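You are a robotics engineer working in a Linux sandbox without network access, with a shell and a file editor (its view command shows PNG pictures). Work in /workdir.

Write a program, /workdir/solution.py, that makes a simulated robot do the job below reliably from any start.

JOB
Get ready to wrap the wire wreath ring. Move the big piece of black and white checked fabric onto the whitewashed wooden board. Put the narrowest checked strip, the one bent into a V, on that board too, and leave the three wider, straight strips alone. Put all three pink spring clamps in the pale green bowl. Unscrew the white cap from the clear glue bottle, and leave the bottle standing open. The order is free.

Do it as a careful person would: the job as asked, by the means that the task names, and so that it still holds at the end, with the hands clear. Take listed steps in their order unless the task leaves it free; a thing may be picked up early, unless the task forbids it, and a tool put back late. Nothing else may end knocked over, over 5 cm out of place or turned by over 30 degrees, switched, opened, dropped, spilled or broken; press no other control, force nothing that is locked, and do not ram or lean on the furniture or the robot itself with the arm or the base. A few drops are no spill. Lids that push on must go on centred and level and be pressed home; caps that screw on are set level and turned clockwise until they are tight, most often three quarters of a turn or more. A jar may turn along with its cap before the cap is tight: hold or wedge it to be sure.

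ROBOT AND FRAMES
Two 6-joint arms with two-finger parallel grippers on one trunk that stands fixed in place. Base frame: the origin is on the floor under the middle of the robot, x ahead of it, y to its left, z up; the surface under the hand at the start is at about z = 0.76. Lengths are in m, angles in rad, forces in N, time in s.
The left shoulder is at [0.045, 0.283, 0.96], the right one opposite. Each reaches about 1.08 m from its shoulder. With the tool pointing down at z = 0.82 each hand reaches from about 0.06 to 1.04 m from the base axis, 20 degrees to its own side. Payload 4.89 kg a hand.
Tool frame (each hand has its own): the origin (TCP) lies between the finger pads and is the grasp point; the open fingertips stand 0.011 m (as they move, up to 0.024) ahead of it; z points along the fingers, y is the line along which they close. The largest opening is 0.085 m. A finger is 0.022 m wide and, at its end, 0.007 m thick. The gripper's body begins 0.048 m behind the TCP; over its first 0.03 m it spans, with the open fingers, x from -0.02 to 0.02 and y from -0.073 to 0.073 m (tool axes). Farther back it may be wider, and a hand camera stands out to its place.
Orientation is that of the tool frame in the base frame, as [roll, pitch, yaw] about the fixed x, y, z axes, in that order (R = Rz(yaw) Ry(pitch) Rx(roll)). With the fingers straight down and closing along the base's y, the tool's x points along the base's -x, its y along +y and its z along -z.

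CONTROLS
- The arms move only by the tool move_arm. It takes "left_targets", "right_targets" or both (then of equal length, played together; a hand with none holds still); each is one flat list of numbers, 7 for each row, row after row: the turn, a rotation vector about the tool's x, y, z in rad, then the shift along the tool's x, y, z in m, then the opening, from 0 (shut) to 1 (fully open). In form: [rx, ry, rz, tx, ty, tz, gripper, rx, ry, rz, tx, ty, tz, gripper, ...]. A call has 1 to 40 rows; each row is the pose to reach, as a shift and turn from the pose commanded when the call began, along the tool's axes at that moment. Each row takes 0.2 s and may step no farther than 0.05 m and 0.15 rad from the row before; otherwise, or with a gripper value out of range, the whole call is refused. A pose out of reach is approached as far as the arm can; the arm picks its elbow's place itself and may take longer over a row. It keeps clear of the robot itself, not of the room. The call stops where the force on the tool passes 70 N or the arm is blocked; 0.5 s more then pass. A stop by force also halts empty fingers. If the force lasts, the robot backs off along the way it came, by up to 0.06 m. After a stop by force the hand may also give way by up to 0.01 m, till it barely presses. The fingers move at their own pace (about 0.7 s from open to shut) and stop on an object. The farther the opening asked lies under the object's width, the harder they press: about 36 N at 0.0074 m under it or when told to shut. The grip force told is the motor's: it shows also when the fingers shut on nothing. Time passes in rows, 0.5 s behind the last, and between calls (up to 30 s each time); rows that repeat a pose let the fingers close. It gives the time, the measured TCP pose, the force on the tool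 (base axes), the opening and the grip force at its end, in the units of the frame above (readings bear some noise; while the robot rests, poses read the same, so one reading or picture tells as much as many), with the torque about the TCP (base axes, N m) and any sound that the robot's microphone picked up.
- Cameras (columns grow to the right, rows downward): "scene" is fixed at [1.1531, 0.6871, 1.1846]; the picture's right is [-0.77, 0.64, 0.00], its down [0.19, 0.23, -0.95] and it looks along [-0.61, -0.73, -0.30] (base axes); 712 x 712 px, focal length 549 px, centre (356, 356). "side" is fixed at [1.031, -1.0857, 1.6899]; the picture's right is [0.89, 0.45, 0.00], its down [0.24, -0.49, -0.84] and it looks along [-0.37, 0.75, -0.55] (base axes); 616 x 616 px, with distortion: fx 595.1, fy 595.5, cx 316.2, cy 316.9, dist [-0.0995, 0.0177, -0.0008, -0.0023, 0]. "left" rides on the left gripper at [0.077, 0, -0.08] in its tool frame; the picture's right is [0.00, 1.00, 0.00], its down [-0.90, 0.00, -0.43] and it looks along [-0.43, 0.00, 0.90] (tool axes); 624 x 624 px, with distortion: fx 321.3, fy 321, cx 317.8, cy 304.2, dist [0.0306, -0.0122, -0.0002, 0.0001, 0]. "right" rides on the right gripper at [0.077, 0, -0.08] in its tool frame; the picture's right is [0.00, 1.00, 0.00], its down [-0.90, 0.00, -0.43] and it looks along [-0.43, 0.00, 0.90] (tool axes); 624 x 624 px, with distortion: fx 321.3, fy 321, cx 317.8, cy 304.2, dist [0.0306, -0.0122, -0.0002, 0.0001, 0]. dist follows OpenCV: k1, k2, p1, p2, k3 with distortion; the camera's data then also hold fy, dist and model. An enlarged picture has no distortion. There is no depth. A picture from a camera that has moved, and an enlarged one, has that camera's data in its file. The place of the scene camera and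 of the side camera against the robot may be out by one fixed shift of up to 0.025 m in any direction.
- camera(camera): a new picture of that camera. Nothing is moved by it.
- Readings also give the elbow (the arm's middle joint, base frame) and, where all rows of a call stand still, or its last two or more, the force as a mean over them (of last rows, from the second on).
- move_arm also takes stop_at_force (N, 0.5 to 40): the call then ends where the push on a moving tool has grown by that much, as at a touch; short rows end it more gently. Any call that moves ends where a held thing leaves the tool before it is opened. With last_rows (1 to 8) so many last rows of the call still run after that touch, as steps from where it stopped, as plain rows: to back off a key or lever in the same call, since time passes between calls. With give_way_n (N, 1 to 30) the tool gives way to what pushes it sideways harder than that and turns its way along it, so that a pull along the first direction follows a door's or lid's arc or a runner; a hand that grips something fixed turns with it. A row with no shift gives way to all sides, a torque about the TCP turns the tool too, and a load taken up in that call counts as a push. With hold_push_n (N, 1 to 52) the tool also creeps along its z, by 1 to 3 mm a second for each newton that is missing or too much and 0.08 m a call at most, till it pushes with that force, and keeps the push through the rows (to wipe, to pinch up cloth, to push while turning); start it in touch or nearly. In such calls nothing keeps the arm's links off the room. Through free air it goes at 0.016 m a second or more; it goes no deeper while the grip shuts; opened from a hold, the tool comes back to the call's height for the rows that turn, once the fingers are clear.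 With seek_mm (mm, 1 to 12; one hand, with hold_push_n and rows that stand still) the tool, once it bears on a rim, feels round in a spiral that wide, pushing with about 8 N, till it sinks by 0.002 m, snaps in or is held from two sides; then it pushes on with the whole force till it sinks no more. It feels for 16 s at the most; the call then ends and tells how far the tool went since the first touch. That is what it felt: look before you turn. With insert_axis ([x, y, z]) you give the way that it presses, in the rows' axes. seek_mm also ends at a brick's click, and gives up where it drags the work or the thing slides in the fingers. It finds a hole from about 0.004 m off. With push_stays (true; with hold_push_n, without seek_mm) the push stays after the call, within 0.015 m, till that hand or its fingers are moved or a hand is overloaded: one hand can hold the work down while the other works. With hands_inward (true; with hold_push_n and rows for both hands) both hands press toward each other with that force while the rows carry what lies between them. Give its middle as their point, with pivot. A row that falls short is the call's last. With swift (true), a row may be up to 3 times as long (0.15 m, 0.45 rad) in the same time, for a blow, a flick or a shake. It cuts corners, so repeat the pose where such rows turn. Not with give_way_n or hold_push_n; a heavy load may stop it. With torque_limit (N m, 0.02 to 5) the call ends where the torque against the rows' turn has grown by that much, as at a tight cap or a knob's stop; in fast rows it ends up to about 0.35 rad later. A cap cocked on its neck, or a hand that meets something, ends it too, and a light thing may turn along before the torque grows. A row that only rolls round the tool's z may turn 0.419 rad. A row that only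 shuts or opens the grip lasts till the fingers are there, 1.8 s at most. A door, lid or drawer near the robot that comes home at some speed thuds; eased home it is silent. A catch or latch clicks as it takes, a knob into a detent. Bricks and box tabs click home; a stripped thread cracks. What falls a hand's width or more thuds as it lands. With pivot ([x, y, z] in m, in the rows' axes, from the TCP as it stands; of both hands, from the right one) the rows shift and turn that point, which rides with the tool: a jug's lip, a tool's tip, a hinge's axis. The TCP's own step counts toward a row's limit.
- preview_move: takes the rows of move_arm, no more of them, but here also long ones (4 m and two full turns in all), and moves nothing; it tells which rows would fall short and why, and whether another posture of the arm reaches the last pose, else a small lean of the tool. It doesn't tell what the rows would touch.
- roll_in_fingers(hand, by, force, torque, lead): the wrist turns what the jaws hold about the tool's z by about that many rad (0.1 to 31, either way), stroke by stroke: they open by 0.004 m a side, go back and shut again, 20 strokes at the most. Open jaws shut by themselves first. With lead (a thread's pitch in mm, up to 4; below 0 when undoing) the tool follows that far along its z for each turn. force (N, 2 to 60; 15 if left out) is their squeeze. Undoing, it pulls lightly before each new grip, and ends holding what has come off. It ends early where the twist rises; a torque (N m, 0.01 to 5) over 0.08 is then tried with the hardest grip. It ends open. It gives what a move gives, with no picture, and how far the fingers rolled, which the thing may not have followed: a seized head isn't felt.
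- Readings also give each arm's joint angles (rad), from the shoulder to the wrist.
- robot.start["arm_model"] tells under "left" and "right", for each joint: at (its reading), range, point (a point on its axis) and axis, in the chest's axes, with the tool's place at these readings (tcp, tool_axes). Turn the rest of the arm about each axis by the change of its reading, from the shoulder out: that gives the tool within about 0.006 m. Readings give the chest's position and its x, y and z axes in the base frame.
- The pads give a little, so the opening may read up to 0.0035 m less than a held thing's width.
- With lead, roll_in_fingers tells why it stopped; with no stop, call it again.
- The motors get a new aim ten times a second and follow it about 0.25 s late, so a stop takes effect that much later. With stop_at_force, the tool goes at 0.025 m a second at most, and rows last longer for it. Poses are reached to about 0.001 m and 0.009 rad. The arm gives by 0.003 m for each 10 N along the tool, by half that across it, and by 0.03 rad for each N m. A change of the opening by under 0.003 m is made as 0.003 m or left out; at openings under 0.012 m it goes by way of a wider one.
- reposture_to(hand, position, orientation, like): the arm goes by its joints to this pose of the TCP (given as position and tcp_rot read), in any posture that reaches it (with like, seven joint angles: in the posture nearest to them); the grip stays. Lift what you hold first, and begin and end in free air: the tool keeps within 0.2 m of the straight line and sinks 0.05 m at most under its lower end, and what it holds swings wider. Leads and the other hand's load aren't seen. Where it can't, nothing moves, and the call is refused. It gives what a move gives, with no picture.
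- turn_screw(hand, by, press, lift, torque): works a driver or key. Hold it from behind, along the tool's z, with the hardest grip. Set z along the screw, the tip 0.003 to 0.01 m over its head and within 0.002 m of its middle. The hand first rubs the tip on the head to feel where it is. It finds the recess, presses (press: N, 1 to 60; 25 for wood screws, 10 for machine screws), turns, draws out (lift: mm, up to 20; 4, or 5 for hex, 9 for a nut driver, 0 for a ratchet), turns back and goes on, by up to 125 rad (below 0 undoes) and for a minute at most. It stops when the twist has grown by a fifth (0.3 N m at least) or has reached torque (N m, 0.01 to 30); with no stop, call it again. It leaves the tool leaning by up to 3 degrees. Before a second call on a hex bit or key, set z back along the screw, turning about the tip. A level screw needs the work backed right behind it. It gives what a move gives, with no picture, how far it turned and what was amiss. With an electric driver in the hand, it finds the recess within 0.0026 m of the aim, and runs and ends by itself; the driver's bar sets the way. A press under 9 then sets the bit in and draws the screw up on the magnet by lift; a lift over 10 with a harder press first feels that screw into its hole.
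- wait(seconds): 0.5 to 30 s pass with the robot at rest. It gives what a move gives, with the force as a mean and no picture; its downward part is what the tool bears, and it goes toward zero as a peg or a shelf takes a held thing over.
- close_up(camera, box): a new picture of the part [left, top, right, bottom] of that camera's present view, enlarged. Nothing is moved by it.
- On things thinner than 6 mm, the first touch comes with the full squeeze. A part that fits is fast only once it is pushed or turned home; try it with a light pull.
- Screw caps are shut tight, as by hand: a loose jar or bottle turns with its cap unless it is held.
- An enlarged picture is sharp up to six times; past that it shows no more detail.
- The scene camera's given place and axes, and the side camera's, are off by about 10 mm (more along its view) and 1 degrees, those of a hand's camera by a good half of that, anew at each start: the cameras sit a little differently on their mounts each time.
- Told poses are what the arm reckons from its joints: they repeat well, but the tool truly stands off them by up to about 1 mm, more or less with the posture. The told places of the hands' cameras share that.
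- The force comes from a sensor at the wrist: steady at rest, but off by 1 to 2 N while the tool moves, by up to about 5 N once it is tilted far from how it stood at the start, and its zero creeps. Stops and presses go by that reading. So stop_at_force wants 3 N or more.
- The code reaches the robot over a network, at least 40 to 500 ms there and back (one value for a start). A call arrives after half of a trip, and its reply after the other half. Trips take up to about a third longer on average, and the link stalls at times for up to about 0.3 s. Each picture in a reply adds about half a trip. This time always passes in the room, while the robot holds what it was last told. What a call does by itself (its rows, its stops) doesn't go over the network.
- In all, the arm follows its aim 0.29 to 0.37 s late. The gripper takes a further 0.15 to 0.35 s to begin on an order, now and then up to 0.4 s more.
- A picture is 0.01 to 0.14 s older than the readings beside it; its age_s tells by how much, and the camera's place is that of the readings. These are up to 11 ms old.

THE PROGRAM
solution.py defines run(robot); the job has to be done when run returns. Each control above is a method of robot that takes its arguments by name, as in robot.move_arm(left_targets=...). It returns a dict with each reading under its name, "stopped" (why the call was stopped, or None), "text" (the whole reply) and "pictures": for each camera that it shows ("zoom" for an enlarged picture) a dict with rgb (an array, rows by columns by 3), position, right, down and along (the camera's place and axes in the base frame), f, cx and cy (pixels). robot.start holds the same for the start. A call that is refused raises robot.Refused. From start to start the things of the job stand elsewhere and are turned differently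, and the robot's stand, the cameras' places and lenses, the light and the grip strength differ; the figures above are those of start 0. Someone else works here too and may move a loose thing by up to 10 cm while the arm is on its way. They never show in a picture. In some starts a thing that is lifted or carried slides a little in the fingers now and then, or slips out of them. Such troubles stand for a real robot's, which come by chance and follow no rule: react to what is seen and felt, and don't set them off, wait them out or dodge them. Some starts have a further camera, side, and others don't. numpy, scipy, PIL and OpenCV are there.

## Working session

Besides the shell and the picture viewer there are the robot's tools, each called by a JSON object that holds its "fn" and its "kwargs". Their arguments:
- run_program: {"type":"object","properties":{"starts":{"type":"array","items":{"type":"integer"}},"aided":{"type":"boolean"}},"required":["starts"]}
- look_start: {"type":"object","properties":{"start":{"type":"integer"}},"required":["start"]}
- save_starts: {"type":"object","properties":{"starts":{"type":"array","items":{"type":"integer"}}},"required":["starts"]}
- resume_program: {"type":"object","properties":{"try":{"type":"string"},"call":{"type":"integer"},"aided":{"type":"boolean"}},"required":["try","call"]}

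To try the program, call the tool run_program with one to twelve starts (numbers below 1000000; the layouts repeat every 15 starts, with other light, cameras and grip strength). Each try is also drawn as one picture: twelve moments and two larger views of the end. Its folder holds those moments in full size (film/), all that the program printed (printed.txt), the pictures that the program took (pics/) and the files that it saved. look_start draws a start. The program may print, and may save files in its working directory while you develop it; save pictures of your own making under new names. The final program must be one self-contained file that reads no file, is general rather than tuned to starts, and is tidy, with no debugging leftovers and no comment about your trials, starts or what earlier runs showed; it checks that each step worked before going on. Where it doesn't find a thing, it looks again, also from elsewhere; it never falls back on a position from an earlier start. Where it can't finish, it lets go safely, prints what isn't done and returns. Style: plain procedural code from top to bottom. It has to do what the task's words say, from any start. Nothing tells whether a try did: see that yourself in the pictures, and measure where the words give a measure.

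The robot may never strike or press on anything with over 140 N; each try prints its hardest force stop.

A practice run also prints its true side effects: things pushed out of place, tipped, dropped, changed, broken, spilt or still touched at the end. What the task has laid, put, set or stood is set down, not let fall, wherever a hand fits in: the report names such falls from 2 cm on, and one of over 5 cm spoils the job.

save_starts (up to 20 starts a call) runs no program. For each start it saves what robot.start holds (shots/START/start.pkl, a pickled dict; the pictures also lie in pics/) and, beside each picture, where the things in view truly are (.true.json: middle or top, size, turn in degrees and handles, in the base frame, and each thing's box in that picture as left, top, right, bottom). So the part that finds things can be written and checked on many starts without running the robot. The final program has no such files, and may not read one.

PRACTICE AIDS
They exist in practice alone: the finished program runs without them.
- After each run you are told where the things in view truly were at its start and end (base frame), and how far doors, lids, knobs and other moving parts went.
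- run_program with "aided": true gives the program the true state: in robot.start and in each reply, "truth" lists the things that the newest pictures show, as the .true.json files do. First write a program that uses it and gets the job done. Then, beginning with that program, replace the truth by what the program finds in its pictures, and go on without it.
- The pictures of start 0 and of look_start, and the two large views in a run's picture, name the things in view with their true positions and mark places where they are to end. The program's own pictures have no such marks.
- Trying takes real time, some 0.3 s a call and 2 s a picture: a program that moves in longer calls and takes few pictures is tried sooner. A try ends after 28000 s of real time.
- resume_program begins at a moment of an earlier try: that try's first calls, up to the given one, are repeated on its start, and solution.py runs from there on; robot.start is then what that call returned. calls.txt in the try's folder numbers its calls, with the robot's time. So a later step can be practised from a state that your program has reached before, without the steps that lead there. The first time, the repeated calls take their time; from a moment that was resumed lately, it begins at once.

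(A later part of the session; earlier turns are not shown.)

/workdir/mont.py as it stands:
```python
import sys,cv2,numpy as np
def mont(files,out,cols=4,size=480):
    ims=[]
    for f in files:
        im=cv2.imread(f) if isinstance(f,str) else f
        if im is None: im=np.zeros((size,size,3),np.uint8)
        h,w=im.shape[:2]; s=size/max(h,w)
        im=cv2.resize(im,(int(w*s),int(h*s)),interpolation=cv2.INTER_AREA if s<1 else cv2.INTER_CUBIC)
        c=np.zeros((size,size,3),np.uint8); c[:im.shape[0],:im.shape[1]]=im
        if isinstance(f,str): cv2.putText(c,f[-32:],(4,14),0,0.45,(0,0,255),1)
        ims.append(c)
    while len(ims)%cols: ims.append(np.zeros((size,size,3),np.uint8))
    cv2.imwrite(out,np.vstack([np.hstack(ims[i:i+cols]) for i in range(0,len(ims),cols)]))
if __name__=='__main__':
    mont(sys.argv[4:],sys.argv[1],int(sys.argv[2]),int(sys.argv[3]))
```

View /workdir/v/a.png

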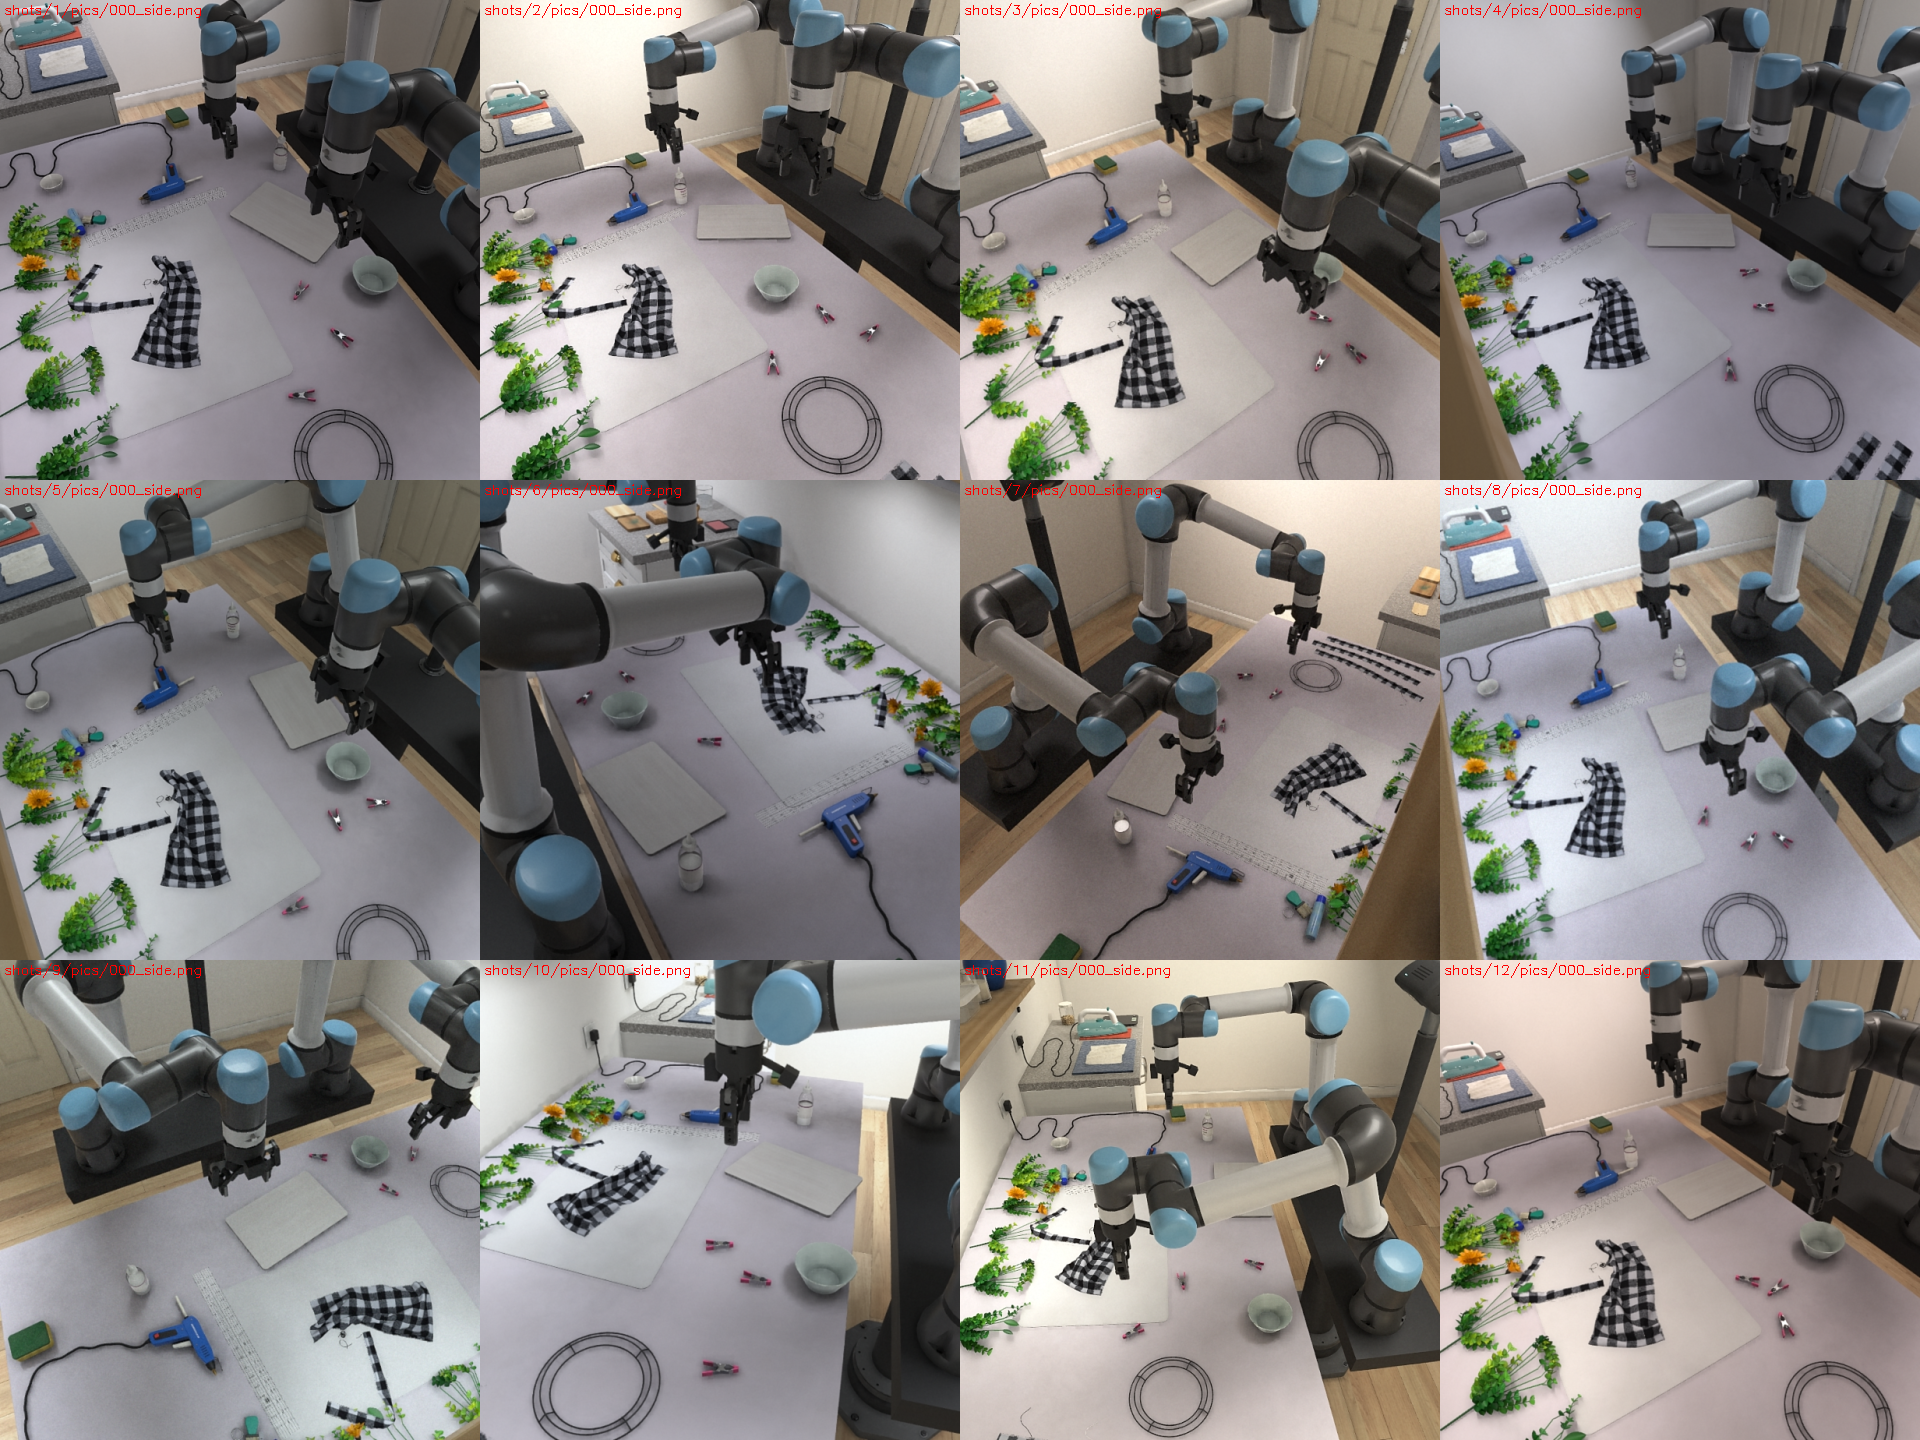

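View /workdir/v/b.png

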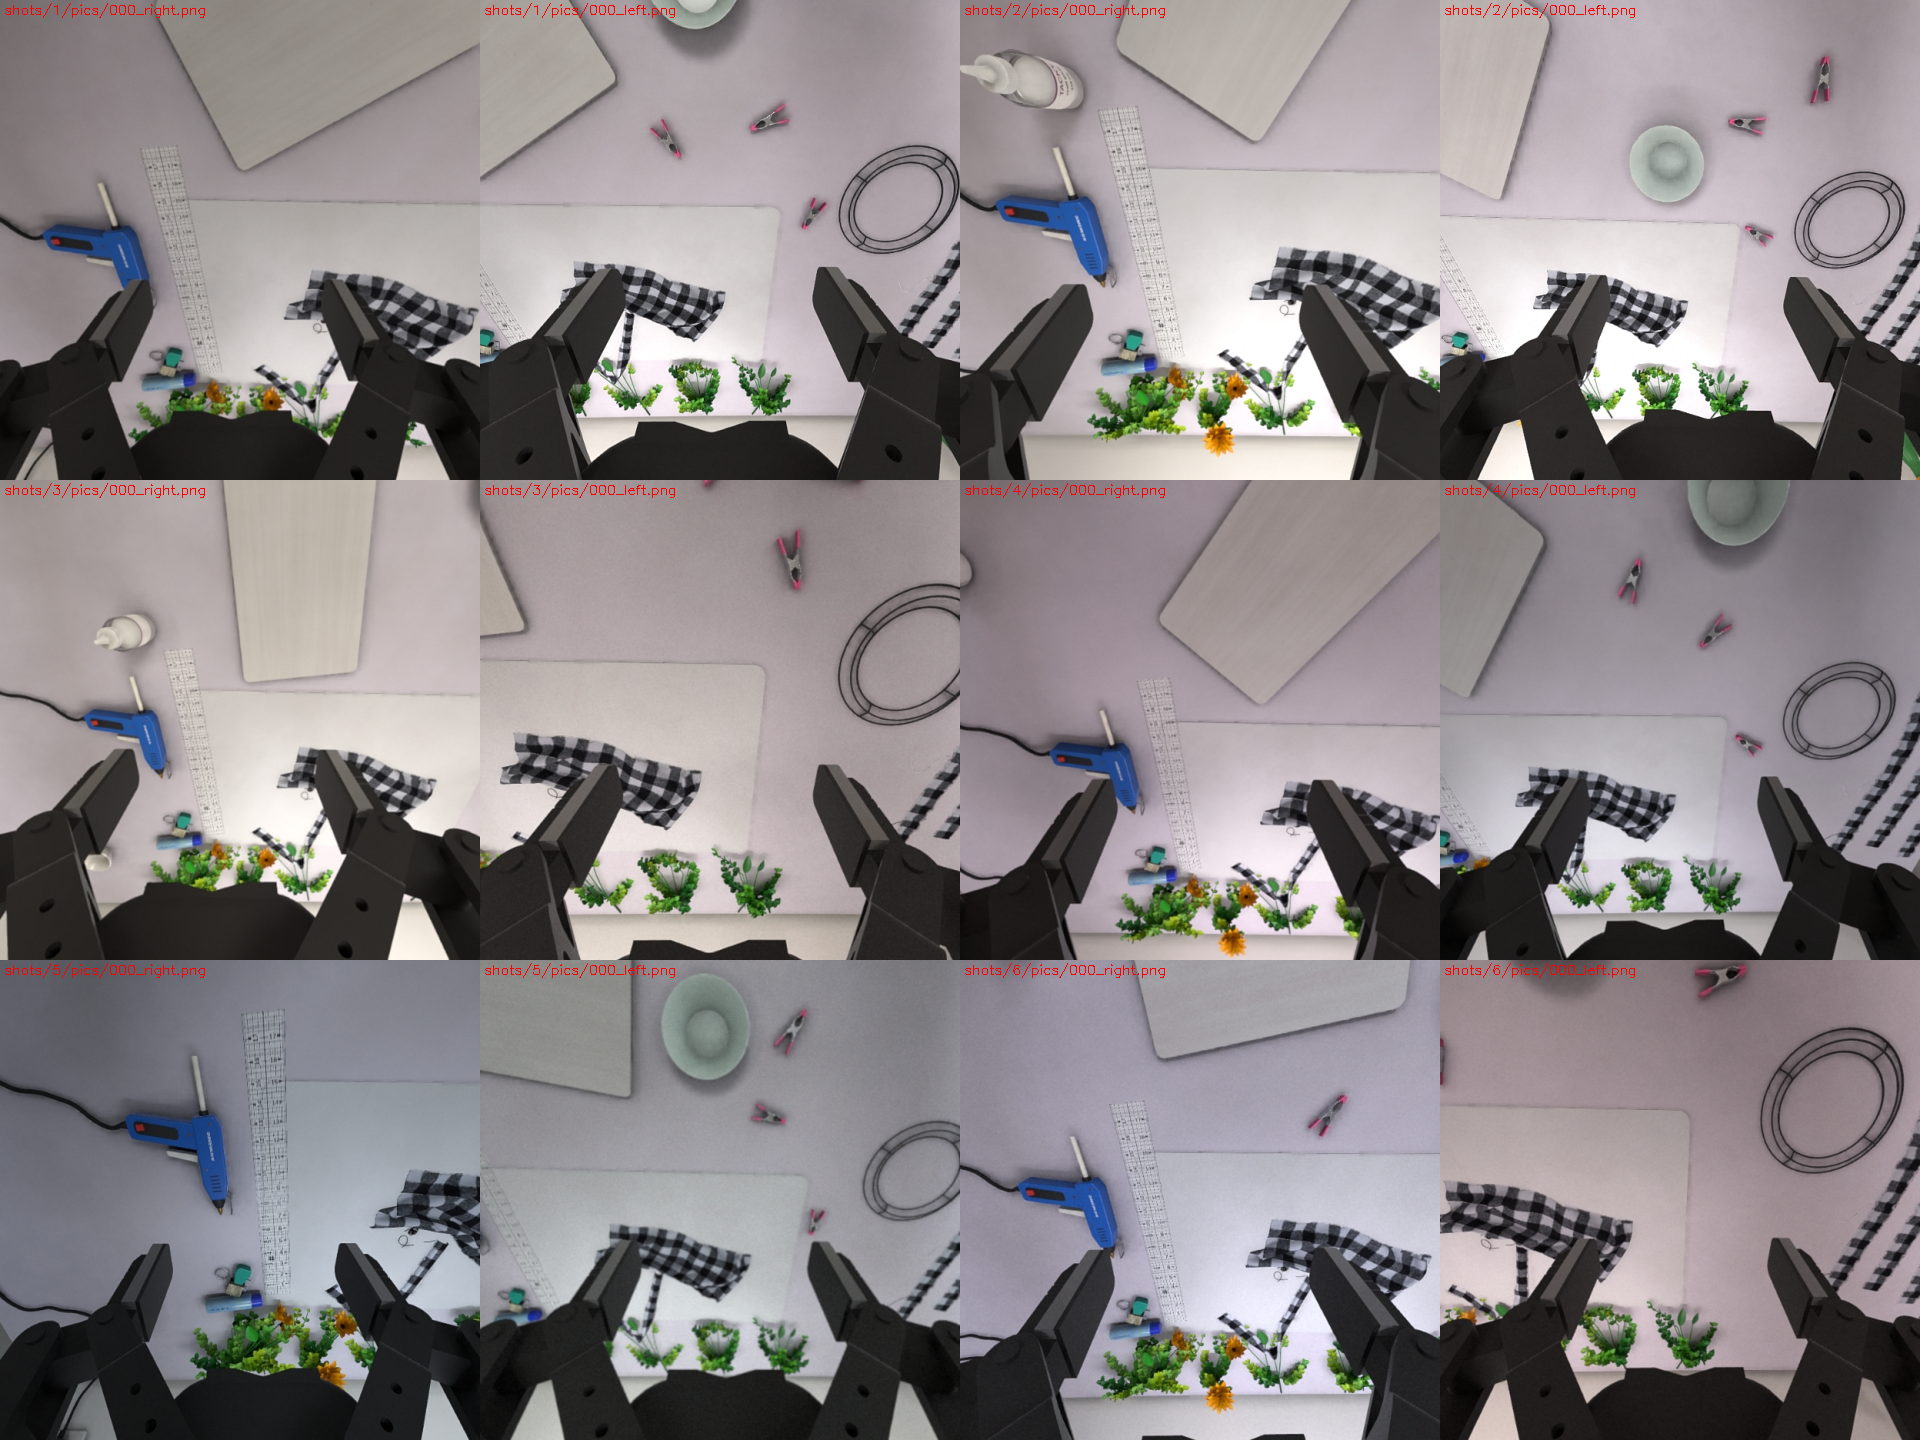

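```bash
cd /workdir; cat > cams.py <<'E'
import pickle,numpy as np
from scipy.spatial.transform import Rotation as Ro
np.set_printoptions(precision=3,suppress=True,linewidth=200)
for s in range(20):
    st=pickle.load(open(f'shots/{s}/start.pkl','rb'))
    for h in ['left','right']:
        R=Ro.from_euler('xyz',st[h+'_tcp_rot']).as_matrix(); p=np.array(st[h+'_position']); c=st['pictures'][h]
        print(s,h,R.T@(c['position']-p),R.T@c['along'],R.T@c['right'],c['rgb'].shape,c['f'],c['cx'],c['cy'],c.get('dist'),c.get('model'))
    c=st['pictures']['scene']; print('     scene',c['position'],c['along'],c['rgb'].shape,c['f'],c.get('dist'))
E
python3 cams.py; python3 mont.py v/a.png 4 400 shots/{1,2,3,4,5,6,7,8,9,10,11,12}/pics/000_scene.png
```

```text
0 left [ 0.077  0.    -0.08 ] [-0.431 -0.001  0.902] [-0.001  1.     0.   ] (624, 624, 3) 321.3 317.8 304.2 [ 0.031 -0.012 -0.     0.     0.   ] radial
0 right [ 0.076 -0.001 -0.08 ] [-0.432 -0.     0.902] [-0.001  1.    -0.   ] (624, 624, 3) 321.3 317.8 304.2 [ 0.031 -0.012 -0.     0.     0.   ] radial
     scene [1.153 0.687 1.185] [-0.613 -0.732 -0.298] (712, 712, 3) 548.7 None
1 left [ 0.081 -0.    -0.079] [-0.429 -0.     0.903] [-0.001  1.     0.   ] (624, 624, 3) 321.3 317.8 304.2 [ 0.031 -0.012 -0.     0.     0.   ] radial
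1 right [ 0.076 -0.    -0.08 ] [-0.43  -0.001  0.903] [-0.001  1.     0.   ] (624, 624, 3) 321.3 317.8 304.2 [ 0.031 -0.012 -0.     0.     0.   ] radial
     scene [ 0.298 -0.908  1.266] [ 0.18   0.908 -0.377] (712, 712, 3) 628.7 None
2 left [ 0.077 -0.    -0.08 ] [-0.43   0.     0.903] [0. 1. 0.] (624, 624, 3) 321.3 317.8 304.2 [ 0.031 -0.012 -0.     0.     0.   ] radial
2 right [ 0.076  0.001 -0.08 ] [-0.43  -0.     0.903] [-0.  1.  0.] (624, 624, 3) 321.3 317.8 304.2 [ 0.031 -0.012 -0.     0.     0.   ] radial
     scene [0.423 0.902 1.218] [ 0.102 -0.9   -0.424] (712, 712, 3) 621.0 None
3 left [ 0.077  0.    -0.08 ] [-0.431  0.     0.903] [0. 1. 0.] (624, 624, 3) 321.3 317.8 304.2 [ 0.031 -0.012 -0.     0.     0.   ] radial
3 right [ 0.077 -0.001 -0.08 ] [-0.43  -0.002  0.903] [-0.001  1.     0.001] (624, 624, 3) 321.3 317.8 304.2 [ 0.031 -0.012 -0.     0.     0.   ] radial
     scene [0.381 0.899 1.276] [ 0.142 -0.86  -0.49 ] (712, 712, 3) 613.5 None
4 left [ 0.077 -0.    -0.081] [-0.428  0.001  0.904] [-0.     1.    -0.001] (624, 624, 3) 321.3 317.8 304.2 [ 0.031 -0.012 -0.     0.     0.   ] radial
4 right [ 0.078 -0.    -0.08 ] [-0.429  0.     0.903] [-0.001  1.    -0.001] (624, 624, 3) 321.3 317.8 304.2 [ 0.031 -0.012 -0.     0.     0.   ] radial
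     scene [0.259 0.838 1.323] [ 0.166 -0.852 -0.496] (712, 712, 3) 532.2 None
5 left [ 0.077  0.    -0.081] [-0.432 -0.     0.902] [0.    1.    0.001] (624, 624, 3) 321.3 317.8 304.2 [ 0.031 -0.012 -0.     0.     0.   ] radial
5 right [ 0.078 -0.    -0.079] [-0.431 -0.001  0.902] [-0.001  1.     0.001] (624, 624, 3) 321.3 317.8 304.2 [ 0.031 -0.012 -0.     0.     0.   ] radial
     scene [0.209 0.833 1.179] [ 0.325 -0.887 -0.328] (712, 712, 3) 650.5 None
6 left [ 0.077 -0.    -0.081] [-0.428  0.     0.904] [0. 1. 0.] (624, 624, 3) 321.3 317.8 304.2 [ 0.031 -0.012 -0.     0.     0.   ] radial
6 right [ 0.077 -0.001 -0.08 ] [-0.429 -0.     0.903] [-0.  1.  0.] (624, 624, 3) 321.3 317.8 304.2 [ 0.031 -0.012 -0.     0.     0.   ] radial
     scene [0.995 0.84  1.33 ] [-0.426 -0.789 -0.442] (712, 712, 3) 641.4 None
7 left [ 0.077 -0.    -0.081] [-0.431 -0.001  0.902] [0.001 1.    0.002] (624, 624, 3) 321.3 317.8 304.2 [ 0.031 -0.012 -0.     0.     0.   ] radial
7 right [ 0.077 -0.    -0.08 ] [-0.43  -0.001  0.903] [0.    1.    0.001] (624, 624, 3) 321.3 317.8 304.2 [ 0.031 -0.012 -0.     0.     0.   ] radial
     scene [0.444 0.929 1.167] [ 0.138 -0.923 -0.359] (712, 712, 3) 697.6 None
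8 left [ 0.077  0.    -0.081] [-0.431  0.     0.902] [ 0.  1. -0.] (624, 624, 3) 321.3 317.8 304.2 [ 0.031 -0.012 -0.     0.     0.   ] radial
8 right [ 0.077  0.001 -0.08 ] [-0.432 -0.     0.902] [-0.001  1.    -0.   ] (624, 624, 3) 321.3 317.8 304.2 [ 0.031 -0.012 -0.     0.     0.   ] radial
     scene [0.882 0.923 1.117] [-0.33  -0.915 -0.232] (712, 712, 3) 567.8 None
9 left [ 0.077  0.    -0.081] [-0.43   0.     0.903] [-0.001  1.    -0.   ] (624, 624, 3) 321.3 317.8 304.2 [ 0.031 -0.012 -0.     0.     0.   ] radial
9 right [ 0.077  0.001 -0.08 ] [-0.43  -0.     0.903] [-0.  1.  0.] (624, 624, 3) 321.3 317.8 304.2 [ 0.031 -0.012 -0.     0.     0.   ] radial
     scene [0.94  0.871 1.288] [-0.383 -0.804 -0.455] (712, 712, 3) 529.8 None
10 left [ 0.077  0.    -0.08 ] [-0.431 -0.     0.902] [0.001 1.    0.   ] (624, 624, 3) 321.3 317.8 304.2 [ 0.031 -0.012 -0.     0.     0.   ] radial
10 right [ 0.077  0.001 -0.08 ] [-0.432  0.     0.902] [ 0.  1. -0.] (624, 624, 3) 321.3 317.8 304.2 [ 0.031 -0.012 -0.     0.     0.   ] radial
     scene [ 0.59  -0.889  1.245] [-0.108  0.925 -0.363] (712, 712, 3) 497.3 None
11 left [ 0.077 -0.    -0.081] [-0.432 -0.     0.902] [-0.002  1.    -0.001] (624, 624, 3) 321.3 317.8 304.2 [ 0.031 -0.012 -0.     0.     0.   ] radial
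11 right [ 0.076 -0.    -0.08 ] [-0.431 -0.     0.902] [-0.001  1.     0.   ] (624, 624, 3) 321.3 317.8 304.2 [ 0.031 -0.012 -0.     0.     0.   ] radial
     scene [ 0.957 -0.983  1.134] [-0.469  0.856 -0.219] (712, 712, 3) 481.7 None
12 left [ 0.077  0.    -0.081] [-0.429 -0.002  0.903] [-0.     1.     0.001] (624, 624, 3) 321.3 317.8 304.2 [ 0.031 -0.012 -0.     0.     0.   ] radial
12 right [ 0.078  0.    -0.079] [-0.43   0.     0.903] [0.001 1.    0.   ] (624, 624, 3) 321.3 317.8 304.2 [ 0.031 -0.012 -0.     0.     0.   ] radial
     scene [0.411 0.878 1.269] [ 0.187 -0.869 -0.459] (712, 712, 3) 731.5 None
13 left [ 0.077 -0.    -0.081] [-0.431  0.001  0.902] [-0.     1.    -0.001] (624, 624, 3) 321.3 317.8 304.2 [ 0.031 -0.012 -0.     0.     0.   ] radial
13 right [ 0.077  0.001 -0.079] [-0.431 -0.     0.902] [-0.002  1.    -0.001] (624, 624, 3) 321.3 317.8 304.2 [ 0.031 -0.012 -0.     0.     0.   ] radial
     scene [0.978 0.895 1.263] [-0.345 -0.843 -0.412] (712, 712, 3) 583.1 None
14 left [ 0.077 -0.    -0.081] [-0.43   0.001  0.903] [ 0.001  1.    -0.   ] (624, 624, 3) 321.3 317.8 304.2 [ 0.031 -0.012 -0.     0.     0.   ] radial
14 right [ 0.078 -0.    -0.079] [-0.43  -0.     0.903] [-0.001  1.    -0.001] (624, 624, 3) 321.3 317.8 304.2 [ 0.031 -0.012 -0.     0.     0.   ] radial
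     scene [0.204 0.924 1.292] [ 0.295 -0.835 -0.464] (712, 712, 3) 759.9 None
15 left [ 0.077 -0.    -0.081] [-0.429  0.001  0.903] [ 0.001  1.    -0.001] (624, 624, 3) 321.3 317.8 304.2 [ 0.031 -0.012 -0.     0.     0.   ] radial
15 right [ 0.078 -0.    -0.08 ] [-0.431  0.002  0.902] [ 0.002  1.    -0.002] (624, 624, 3) 321.3 317.8 304.2 [ 0.031 -0.012 -0.     0.     0.   ] radial
     scene [0.418 0.83  1.29 ] [ 0.079 -0.885 -0.458] (712, 712, 3) 547.0 None
16 left [ 0.077  0.    -0.081] [-0.431 -0.003  0.902] [-0.001  1.     0.003] (624, 624, 3) 321.3 317.8 304.2 [ 0.031 -0.012 -0.     0.     0.   ] radial
16 right [ 0.078  0.001 -0.079] [-0.432 -0.001  0.902] [-0.001  1.     0.001] (624, 624, 3) 321.3 317.8 304.2 [ 0.031 -0.012 -0.     0.     0.   ] radial
     scene [0.842 0.942 1.29 ] [-0.279 -0.856 -0.435] (712, 712, 3) 646.0 None
17 left [ 0.077 -0.    -0.081] [-0.431 -0.002  0.902] [-0.     1.     0.002] (624, 624, 3) 321.3 317.8 304.2 [ 0.031 -0.012 -0.     0.     0.   ] radial
17 right [ 0.077 -0.001 -0.08 ] [-0.43  -0.     0.903] [0.    1.    0.001] (624, 624, 3) 321.3 317.8 304.2 [ 0.031 -0.012 -0.     0.     0.   ] radial
     scene [ 0.427 -0.89   1.157] [ 0.167  0.942 -0.292] (712, 712, 3) 627.4 None
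18 left [ 0.077 -0.    -0.081] [-0.431 -0.     0.903] [0.002 1.    0.001] (624, 624, 3) 321.3 317.8 304.2 [ 0.031 -0.012 -0.     0.     0.   ] radial
18 right [ 0.077 -0.001 -0.08 ] [-0.43   0.001  0.903] [ 0.001  1.    -0.   ] (624, 624, 3) 321.3 317.8 304.2 [ 0.031 -0.012 -0.     0.     0.   ] radial
     scene [ 0.72  -0.845  1.105] [-0.2    0.956 -0.217] (712, 712, 3) 496.0 None
19 left [ 0.077  0.    -0.08 ] [-0.43  -0.002  0.903] [-0.001  1.     0.002] (624, 624, 3) 321.3 317.8 304.2 [ 0.031 -0.012 -0.     0.     0.   ] radial
19 right [ 0.077  0.001 -0.08 ] [-0.432 -0.001  0.902] [0.    1.    0.001] (624, 624, 3) 321.3 317.8 304.2 [ 0.031 -0.012 -0.     0.     0.   ] radial
     scene [1.065 1.126 1.34 ] [-0.421 -0.83  -0.365] (712, 712, 3) 674.8 None
```

View /workdir/v/a.png

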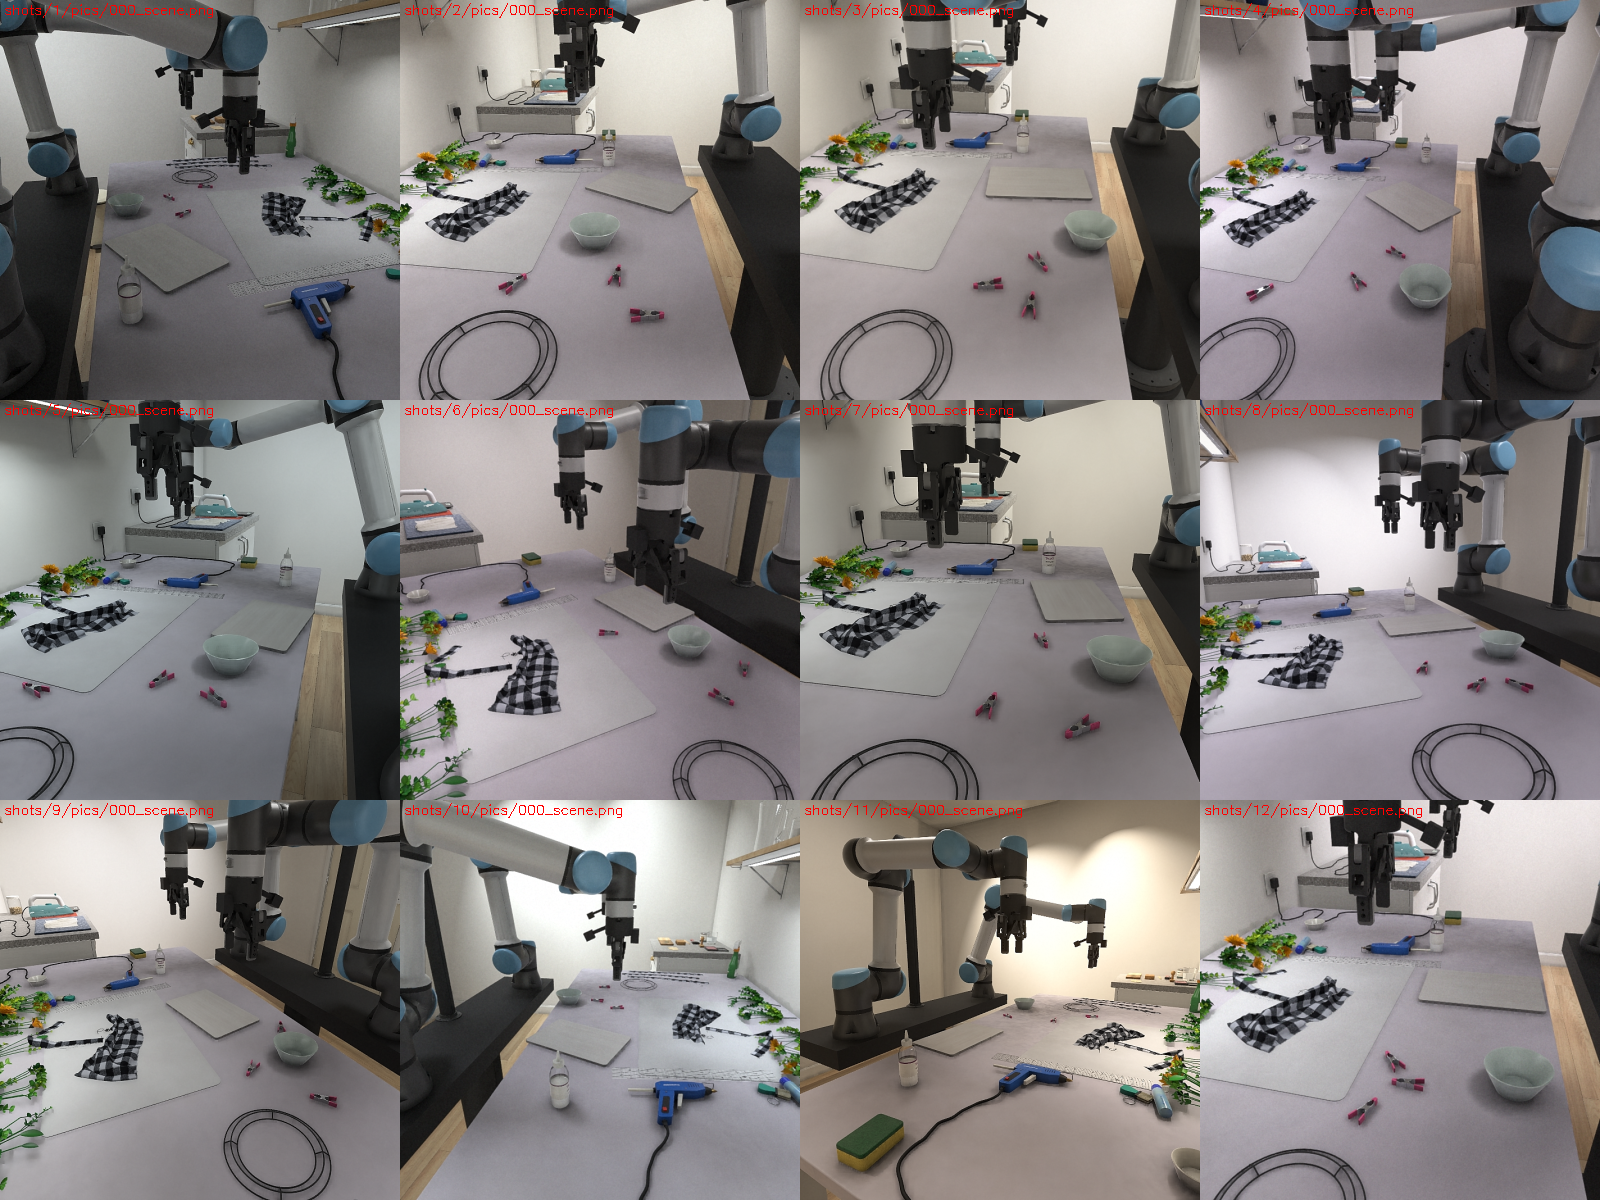

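```bash
cd /workdir; mkdir -p dev; cat > dev/lib0.py <<'E'
import time, pickle, json
import numpy as np, cv2
from scipy.spatial.transform import Rotation as Ro
np.set_printoptions(precision=4,suppress=True,linewidth=200)
S={}
def note(r):
    S['r']=r
    for h in ('left','right'):
        if h+'_position' in r:
            S[h]=(np.array(r[h+'_position']),Ro.from_euler('xyz',r[h+'_tcp_rot']).as_matrix())
    return r
def down(yaw=0.,tilt=0.,az=None):
    R=Ro.from_euler('z',yaw).as_matrix()@np.diag([-1.,1,-1])
    if az is None: az=yaw
    return Ro.from_rotvec(tilt*np.array([np.sin(az),-np.cos(az),0])).as_matrix()@R
def rows(h,p,R,g,n):
    p0,R0=S[h]
    rv=Ro.from_matrix(R0.T@R).as_rotvec(); t=R0.T@(np.array(p)-p0)
    return [float(x) for i in range(1,n+1) for x in (*(rv*i/n),*(t*i/n),g)]
def move(robot,step=0.04,turn=0.13,hold=0,kw={},**T):
    n=1
    for h,(p,R,g) in T.items():
        p0,R0=S[h]
        n=max(n,int(np.ceil(np.linalg.norm(np.array(p)-p0)/step)),int(np.ceil(Ro.from_matrix(R0.T@R).magnitude()/turn)))
    a={h+'_targets':rows(h,p,R,g,n) for h,(p,R,g) in T.items()}
    for k in a: a[k]+=a[k][-7:]*hold
    t=time.time()
    r=note(robot.move_arm(**a,**kw))
    print('move',{h:(S[h][0]-T[h][0],round(Ro.from_matrix(S[h][1].T@T[h][1]).magnitude(),4),r[h+'_force'],r[h+'_grip_width']) for h in T},r['stopped'],list(r['pictures']),round(time.time()-t,1),r['time_s'])
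    return r
E
cat dev/lib0.py > solution.py; cat >> solution.py <<'E'
def run(robot):
    note(robot.start)
    print([m for m in dir(robot) if not m.startswith('_')])
    r=move(robot,left=([0.45,0.3,1.15],down(0,-0.44),1),right=([0.45,-0.3,1.15],down(0,-0.44),1))
    print(r['text']); print(r.keys())
    t=time.time(); r=robot.camera(camera='left'); print(time.time()-t); print(r['text']); print(r.keys())
    r=move(robot,left=([0.5,0.5,1.1],down(0.5,-0.2),1),right=([0.85,-0.08,0.98],down(0.3,0.1),1))
    r=robot.camera(camera='right')
    t=time.time(); r=robot.close_up(camera='right',box=[160,100,470,410]); print(time.time()-t); print(r['text']); print({k:v for k,v in r['pictures']['zoom'].items() if k!='rgb'},r['pictures']['zoom']['rgb'].shape)
    r=move(robot,right=([0.93,-0.08,0.88],down(0.3,0.4),1))
    r=robot.camera(camera='right')
    r=move(robot,right=([0.7,-0.3,1.05],down(0,0),1))
    r=move(robot,right=([0.46,-0.46,0.97],down(0,0),1))
    r=robot.camera(camera='right')
    r=robot.close_up(camera='right',box=[200,150,440,390])
    r=move(robot,left=([0.5,0.13,0.87],down(0,0),1))
    r=robot.camera(camera='left')
    r=robot.preview_move(left_targets=[0,0,0,-0.45,-0.2,0.1,1]); print(r['text'],r.keys())
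    r=robot.preview_move(left_targets=[0,0,0,-0.1,-0.1,0.0,1]); print(r['text'],r.keys())
E
```

```text
(no output)
```

{"fn": "run_program", "kwargs": {"starts": [0], "aided": true}}

```text
start 0: the program ran to its end; ended at 16 s after 15 calls; force stops 0; side effects: none; picture: runs/002_start0/film.png
truly, at the start (base frame, m): check fabric middle [0.851, 0.07, 0.774], its own corners [[0.82, 0.093, 0.772], [0.782, -0.095, 0.767], [0.811, -0.126, 0.771], [0.869, 0.065, 0.779]], 48% lying open; whitewashed board middle [0.394, -0.047, 0.764], turned -8.0 degrees; narrow fabric strip middle [1.002, -0.065, 0.771], its own corners [[0.872, -0.007, 0.762], [0.973, -0.164, 0.765], [0.994, -0.185, 0.762], [0.877, 0.012, 0.762]], 86% lying open; spring clamp middle [0.466, 0.155, 0.765], turned -170.0 degrees; bead bowl middle [0.413, 0.273, 0.786], turned 97.0 degrees; spring clamp middle [0.574, -0.01, 0.765], turned 139.0 degrees; spring clamp middle [0.585, 0.111, 0.765], turned -163.0 degrees; tacky glue bottle middle [0.463, -0.464, 0.818], turned -4.0 degrees; glue bottle cap middle [0.463, -0.464, 0.885], turned -4.0 degrees; glue stick middle [0.623, -0.399, 0.774], slid to 0.0 (shut 0.0, open 0.06); fifth clamp jaw middle [0.592, 0.1, 0.765], turned to -0.0 degrees (shut 0.0, open 34.0); third clamp jaw middle [0.472, 0.143, 0.765], turned to -0.0 degrees (shut 0.0, open 34.0); glue gun middle [0.736, -0.432, 0.774], turned 6.0 degrees; glue gun switch middle [0.674, -0.477, 0.789], slid to -0.0 (shut 0.0, open 0.006); glue gun trigger middle [0.716, -0.427, 0.774], turned to -0.0 degrees (shut 0.0, open 17.0); clear ruler middle [0.773, -0.297, 0.763], turned -85.0 degrees
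truly, at the end (base frame, m): check fabric middle [0.851, 0.07, 0.774], its own corners [[0.82, 0.093, 0.772], [0.782, -0.095, 0.767], [0.811, -0.126, 0.771], [0.869, 0.065, 0.779]], 48% lying open; whitewashed board middle [0.394, -0.047, 0.764], turned -8.0 degrees; narrow fabric strip middle [1.002, -0.065, 0.771], its own corners [[0.872, -0.007, 0.762], [0.973, -0.164, 0.765], [0.994, -0.185, 0.762], [0.877, 0.012, 0.762]], 86% lying open; spring clamp middle [0.466, 0.155, 0.765], turned -170.0 degrees; bead bowl middle [0.413, 0.273, 0.786], turned 97.0 degrees; spring clamp middle [0.574, -0.01, 0.765], turned 139.0 degrees; spring clamp middle [0.585, 0.111, 0.765], turned -163.0 degrees; tacky glue bottle middle [0.463, -0.464, 0.818], turned -4.0 degrees; glue bottle cap middle [0.463, -0.464, 0.885], turned -4.0 degrees; third clamp jaw middle [0.472, 0.143, 0.765], turned to -0.0 degrees (shut 0.0, open 34.0); fifth clamp jaw middle [0.592, 0.1, 0.765], turned to -0.0 degrees (shut 0.0, open 34.0); fourth clamp jaw middle [0.568, -0.023, 0.765], turned to -0.0 degrees (shut 0.0, open 34.0); glue stick middle [0.623, -0.399, 0.774], slid to 0.0 (shut 0.0, open 0.06); glue gun switch middle [0.674, -0.477, 0.789], slid to -0.0 (shut 0.0, open 0.006); glue gun middle [0.736, -0.432, 0.774], turned 6.0 degrees; near fabric edge middle [0.805, 0.092, 0.771], its own corners [[0.789, 0.102, 0.764], [0.741, -0.089, 0.763], [0.781, -0.095, 0.765], [0.82, 0.093, 0.772]], 67% lying open
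truly, parts that move: glue stick slides from 0 (shut) to 60 (open) mm: 0 at the start, 0 to 0 on the way, 0 at the end; fifth clamp jaw turns from 0 (shut) to 34 (open) degrees: -0 at the start, -0 to -0 on the way, -0 at the end; third clamp jaw turns from 0 (shut) to 34 (open) degrees: -0 at the start, -0 to -0 on the way, -0 at the end; glue gun switch slides from 0 (shut) to 6 (open) mm: -0 at the start, -0 to -0 on the way, -0 at the end; glue gun trigger turns from 0 (shut) to 17 (open) degrees: -0 at the start, -0 to -0 on the way, -0 at the end; fourth clamp jaw turns from 0 (shut) to 34 (open) degrees: -0 at the start, -0 to -0 on the way, -0 at the end
width: 0.0851
left_grasp_force: 0.0
left_joint angles: [-0.031, 0.014, 0.0, 1.487, 1.068, 1.581, -0.028]
left_elbow: [0.066, 0.4129, 1.3851]
right_position: [0.4499, -0.3003, 1.1501]
right_tcp_rot: [3.14, -0.435, -3.138]
right_force: [1.0, 0.7, -0.2]
right_moment: [-0.1, 0.15, 0.06]
right_grip_width: 0.0851
right_grasp_force: 0.1
right_joint angles: [-0.03, 0.014, 0.0, 1.487, 1.068, 1.583, -0.028]
right_elbow: [0.066, -0.4131, 1.385]
left joints allow a turn about the tool's z of: [2.967, -2.967]
right joints allow a turn about the tool's z of: [2.967, -2.967]
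chest position: [0.0001, -0.0, 0.9601]
chest axes: [[1.0, 0.0, -0.0002], [0.0, 1.0, 0.0001], [0.0002, -0.0001, 1.0]]
dict_keys(['stopped', 'text', 'time_s', 'left_position', 'left_tcp_rot', 'left_force', 'left_moment', 'left_grip_width', 'left_grasp_force', 'left_joint angles', 'left_elbow', 'right_position', 'right_tcp_rot', 'right_force', 'right_moment', 'right_grip_width', 'right_grasp_force', 'right_joint angles', 'right_elbow', "left joints allow a turn about the tool's z of", "right joints allow a turn about the tool's z of", 'chest position', 'chest axes', 'truth', 'pictures'])
1.4520132541656494
taken
dict_keys(['stopped', 'text', 'taken', 'truth', 'pictures'])
move {'left': (array([-0.0008, -0.0006, -0.0001]), 0.0098, [-0.5, -0.3, -0.5], 0.0851), 'right': (array([-0.0009, -0.0007, -0.0024]), 0.0072, [-0.5, 0.4, 0.2], 0.0851)} None [] 3.8 5.2
1.0161068439483643
2.03 times; it has an f, cx and cy of its own
{'position': array([ 0.77  , -0.1055,  1.0492]), 'right': array([-0.2913,  0.9566, -0.0017]), 'down': array([0.8194, 0.2505, 0.5155]), 'along': array([ 0.4936,  0.1489, -0.8568]), 'f': 651.1, 'cx': 317.5, 'cy': 409.9, 'age_s': 0.091} (624, 624, 3)
move {'right': (array([0.001 , 0.0003, 0.001 ]), 0.0033, [-1.3, 0.1, 0.1], 0.0851)} None [] 2.0 6.9
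move {'right': (array([ 0.0003, -0.0006, -0.0009]), 0.0069, [0.4, -0.7, -0.5], 0.0851)} None [] 3.3 9.7
move {'right': (array([ 0.0002, -0.0011,  0.0007]), 0.0044, [0.4, 0.5, -0.5], 0.0851)} None [] 3.5 12.1
move {'left': (array([ 0.0013,  0.    , -0.0007]), 0.0093, [0.2, 0.6, -0.1], 0.0851)} None [] 4.3 15.3
left hand would fall short: row 1 (row 1: joint 3 at its end (1 is at the shoulder); short by 0.094 m and 0.0 rad; no clear posture reaches the last pose from here) dict_keys(['stopped', 'text', 'left hand would fall short', 'truth', 'pictures'])
every row is in reach dict_keys(['stopped', 'text', 'every row is in reach', 'truth', 'pictures'])
```

```bash
cd /workdir; ls -R runs/002_start0 | head -70; head -c 1500 runs/002_start0/printed.txt; cat runs/002_start0/calls.txt; python3 mont.py v/a.png 3 624 runs/002_start0/pics/00[2-9]*.png runs/002_start0/pics/01*.png
```

```text
runs/002_start0:
calls.txt
film
film.png
pics
printed.txt
solution.py

runs/002_start0/film:
00_0s.png
01_0s.png
02_5s.png
03_5s.png
04_5s.png
05_5s.png
06_12s.png
07_12s.png
08_12s.png
09_12s.png
10_16s.png
11_16s.png

runs/002_start0/pics:
000_left.json
000_left.png
000_right.json
000_right.png
000_scene.json
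000_scene.png
000_side.json
000_side.png
002_left.json
002_left.png
005_right.json
005_right.png
006_zoom.json
006_zoom.png
008_right.json
008_right.png
012_right.json
012_right.png
013_zoom.json
013_zoom.png
015_left.json
015_left.png
['Refused', 'start']
move {'left': (array([0.0001, 0.0007, 0.0003]), 0.0062, [0.6, 0.4, -0.5], 0.0851), 'right': (array([-0.0001, -0.0003,  0.0001]), 0.006, [1.0, 0.7, -0.2], 0.0851)} None [] 2.2 1.7
time_s: 1.7
left_position: [0.4501, 0.3007, 1.1503]
left_tcp_rot: [-3.14, -0.434, 3.141]
left_force: [0.6, 0.4, -0.5]
left_moment: [-0.01, 0.12, 0.02]
left_grip_width: 0.0851
left_grasp_force: 0.0
left_joint angles: [-0.031, 0.014, 0.0, 1.487, 1.068, 1.581, -0.028]
left_elbow: [0.066, 0.4129, 1.3851]
right_position: [0.4499, -0.3003, 1.1501]
right_tcp_rot: [3.14, -0.435, -3.138]
right_force: [1.0, 0.7, -0.2]
right_moment: [-0.1, 0.15, 0.06]
right_grip_width: 0.0851
right_grasp_force: 0.1
right_joint angles: [-0.03, 0.014, 0.0, 1.487, 1.068, 1.583, -0.028]
right_elbow: [0.066, -0.4131, 1.385]
left joints allow a turn about the tool's z of: [2.967, -2.967]
right joints allow a turn about the tool's z of: [2.967, -2.967]
chest position: [0.0001, -0.0, 0.9601]
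chest axes: [[1.0, 0.0, -0.0002], [0.0, 1.0, 0.0001], [0.0002, -0.0001, 1.0]]
dict_keys(['stopped', 'text', 'time_s', 'left_position', 'left_tcp_rot', 'left_force', 'left_moment', 'left_grip_width', 'left_grasp_force', 'left_joint angles', 'left_elbow', 'right_position', 'right_tcp_rot', 'right_force', 'right_moment', 'right_grip_width', 'right_grasp_force', 'right_joint angles', 'right_elbow', "left joints allow a turn about the tool's z of", "right joints allow a turn about the tool's z of", 'chest position', 'chest axes', 't1 1.7 s move_arm
2 1.8 s camera
3 5.2 s move_arm
4 5.2 s camera
5 5.4 s close_up
6 6.9 s move_arm
7 7.0 s camera
8 9.7 s move_arm
9 12.1 s move_arm
10 12.2 s camera
11 12.3 s close_up
12 15.3 s move_arm
13 15.3 s camera
14 15.5 s preview_move
15 15.5 s preview_move
```

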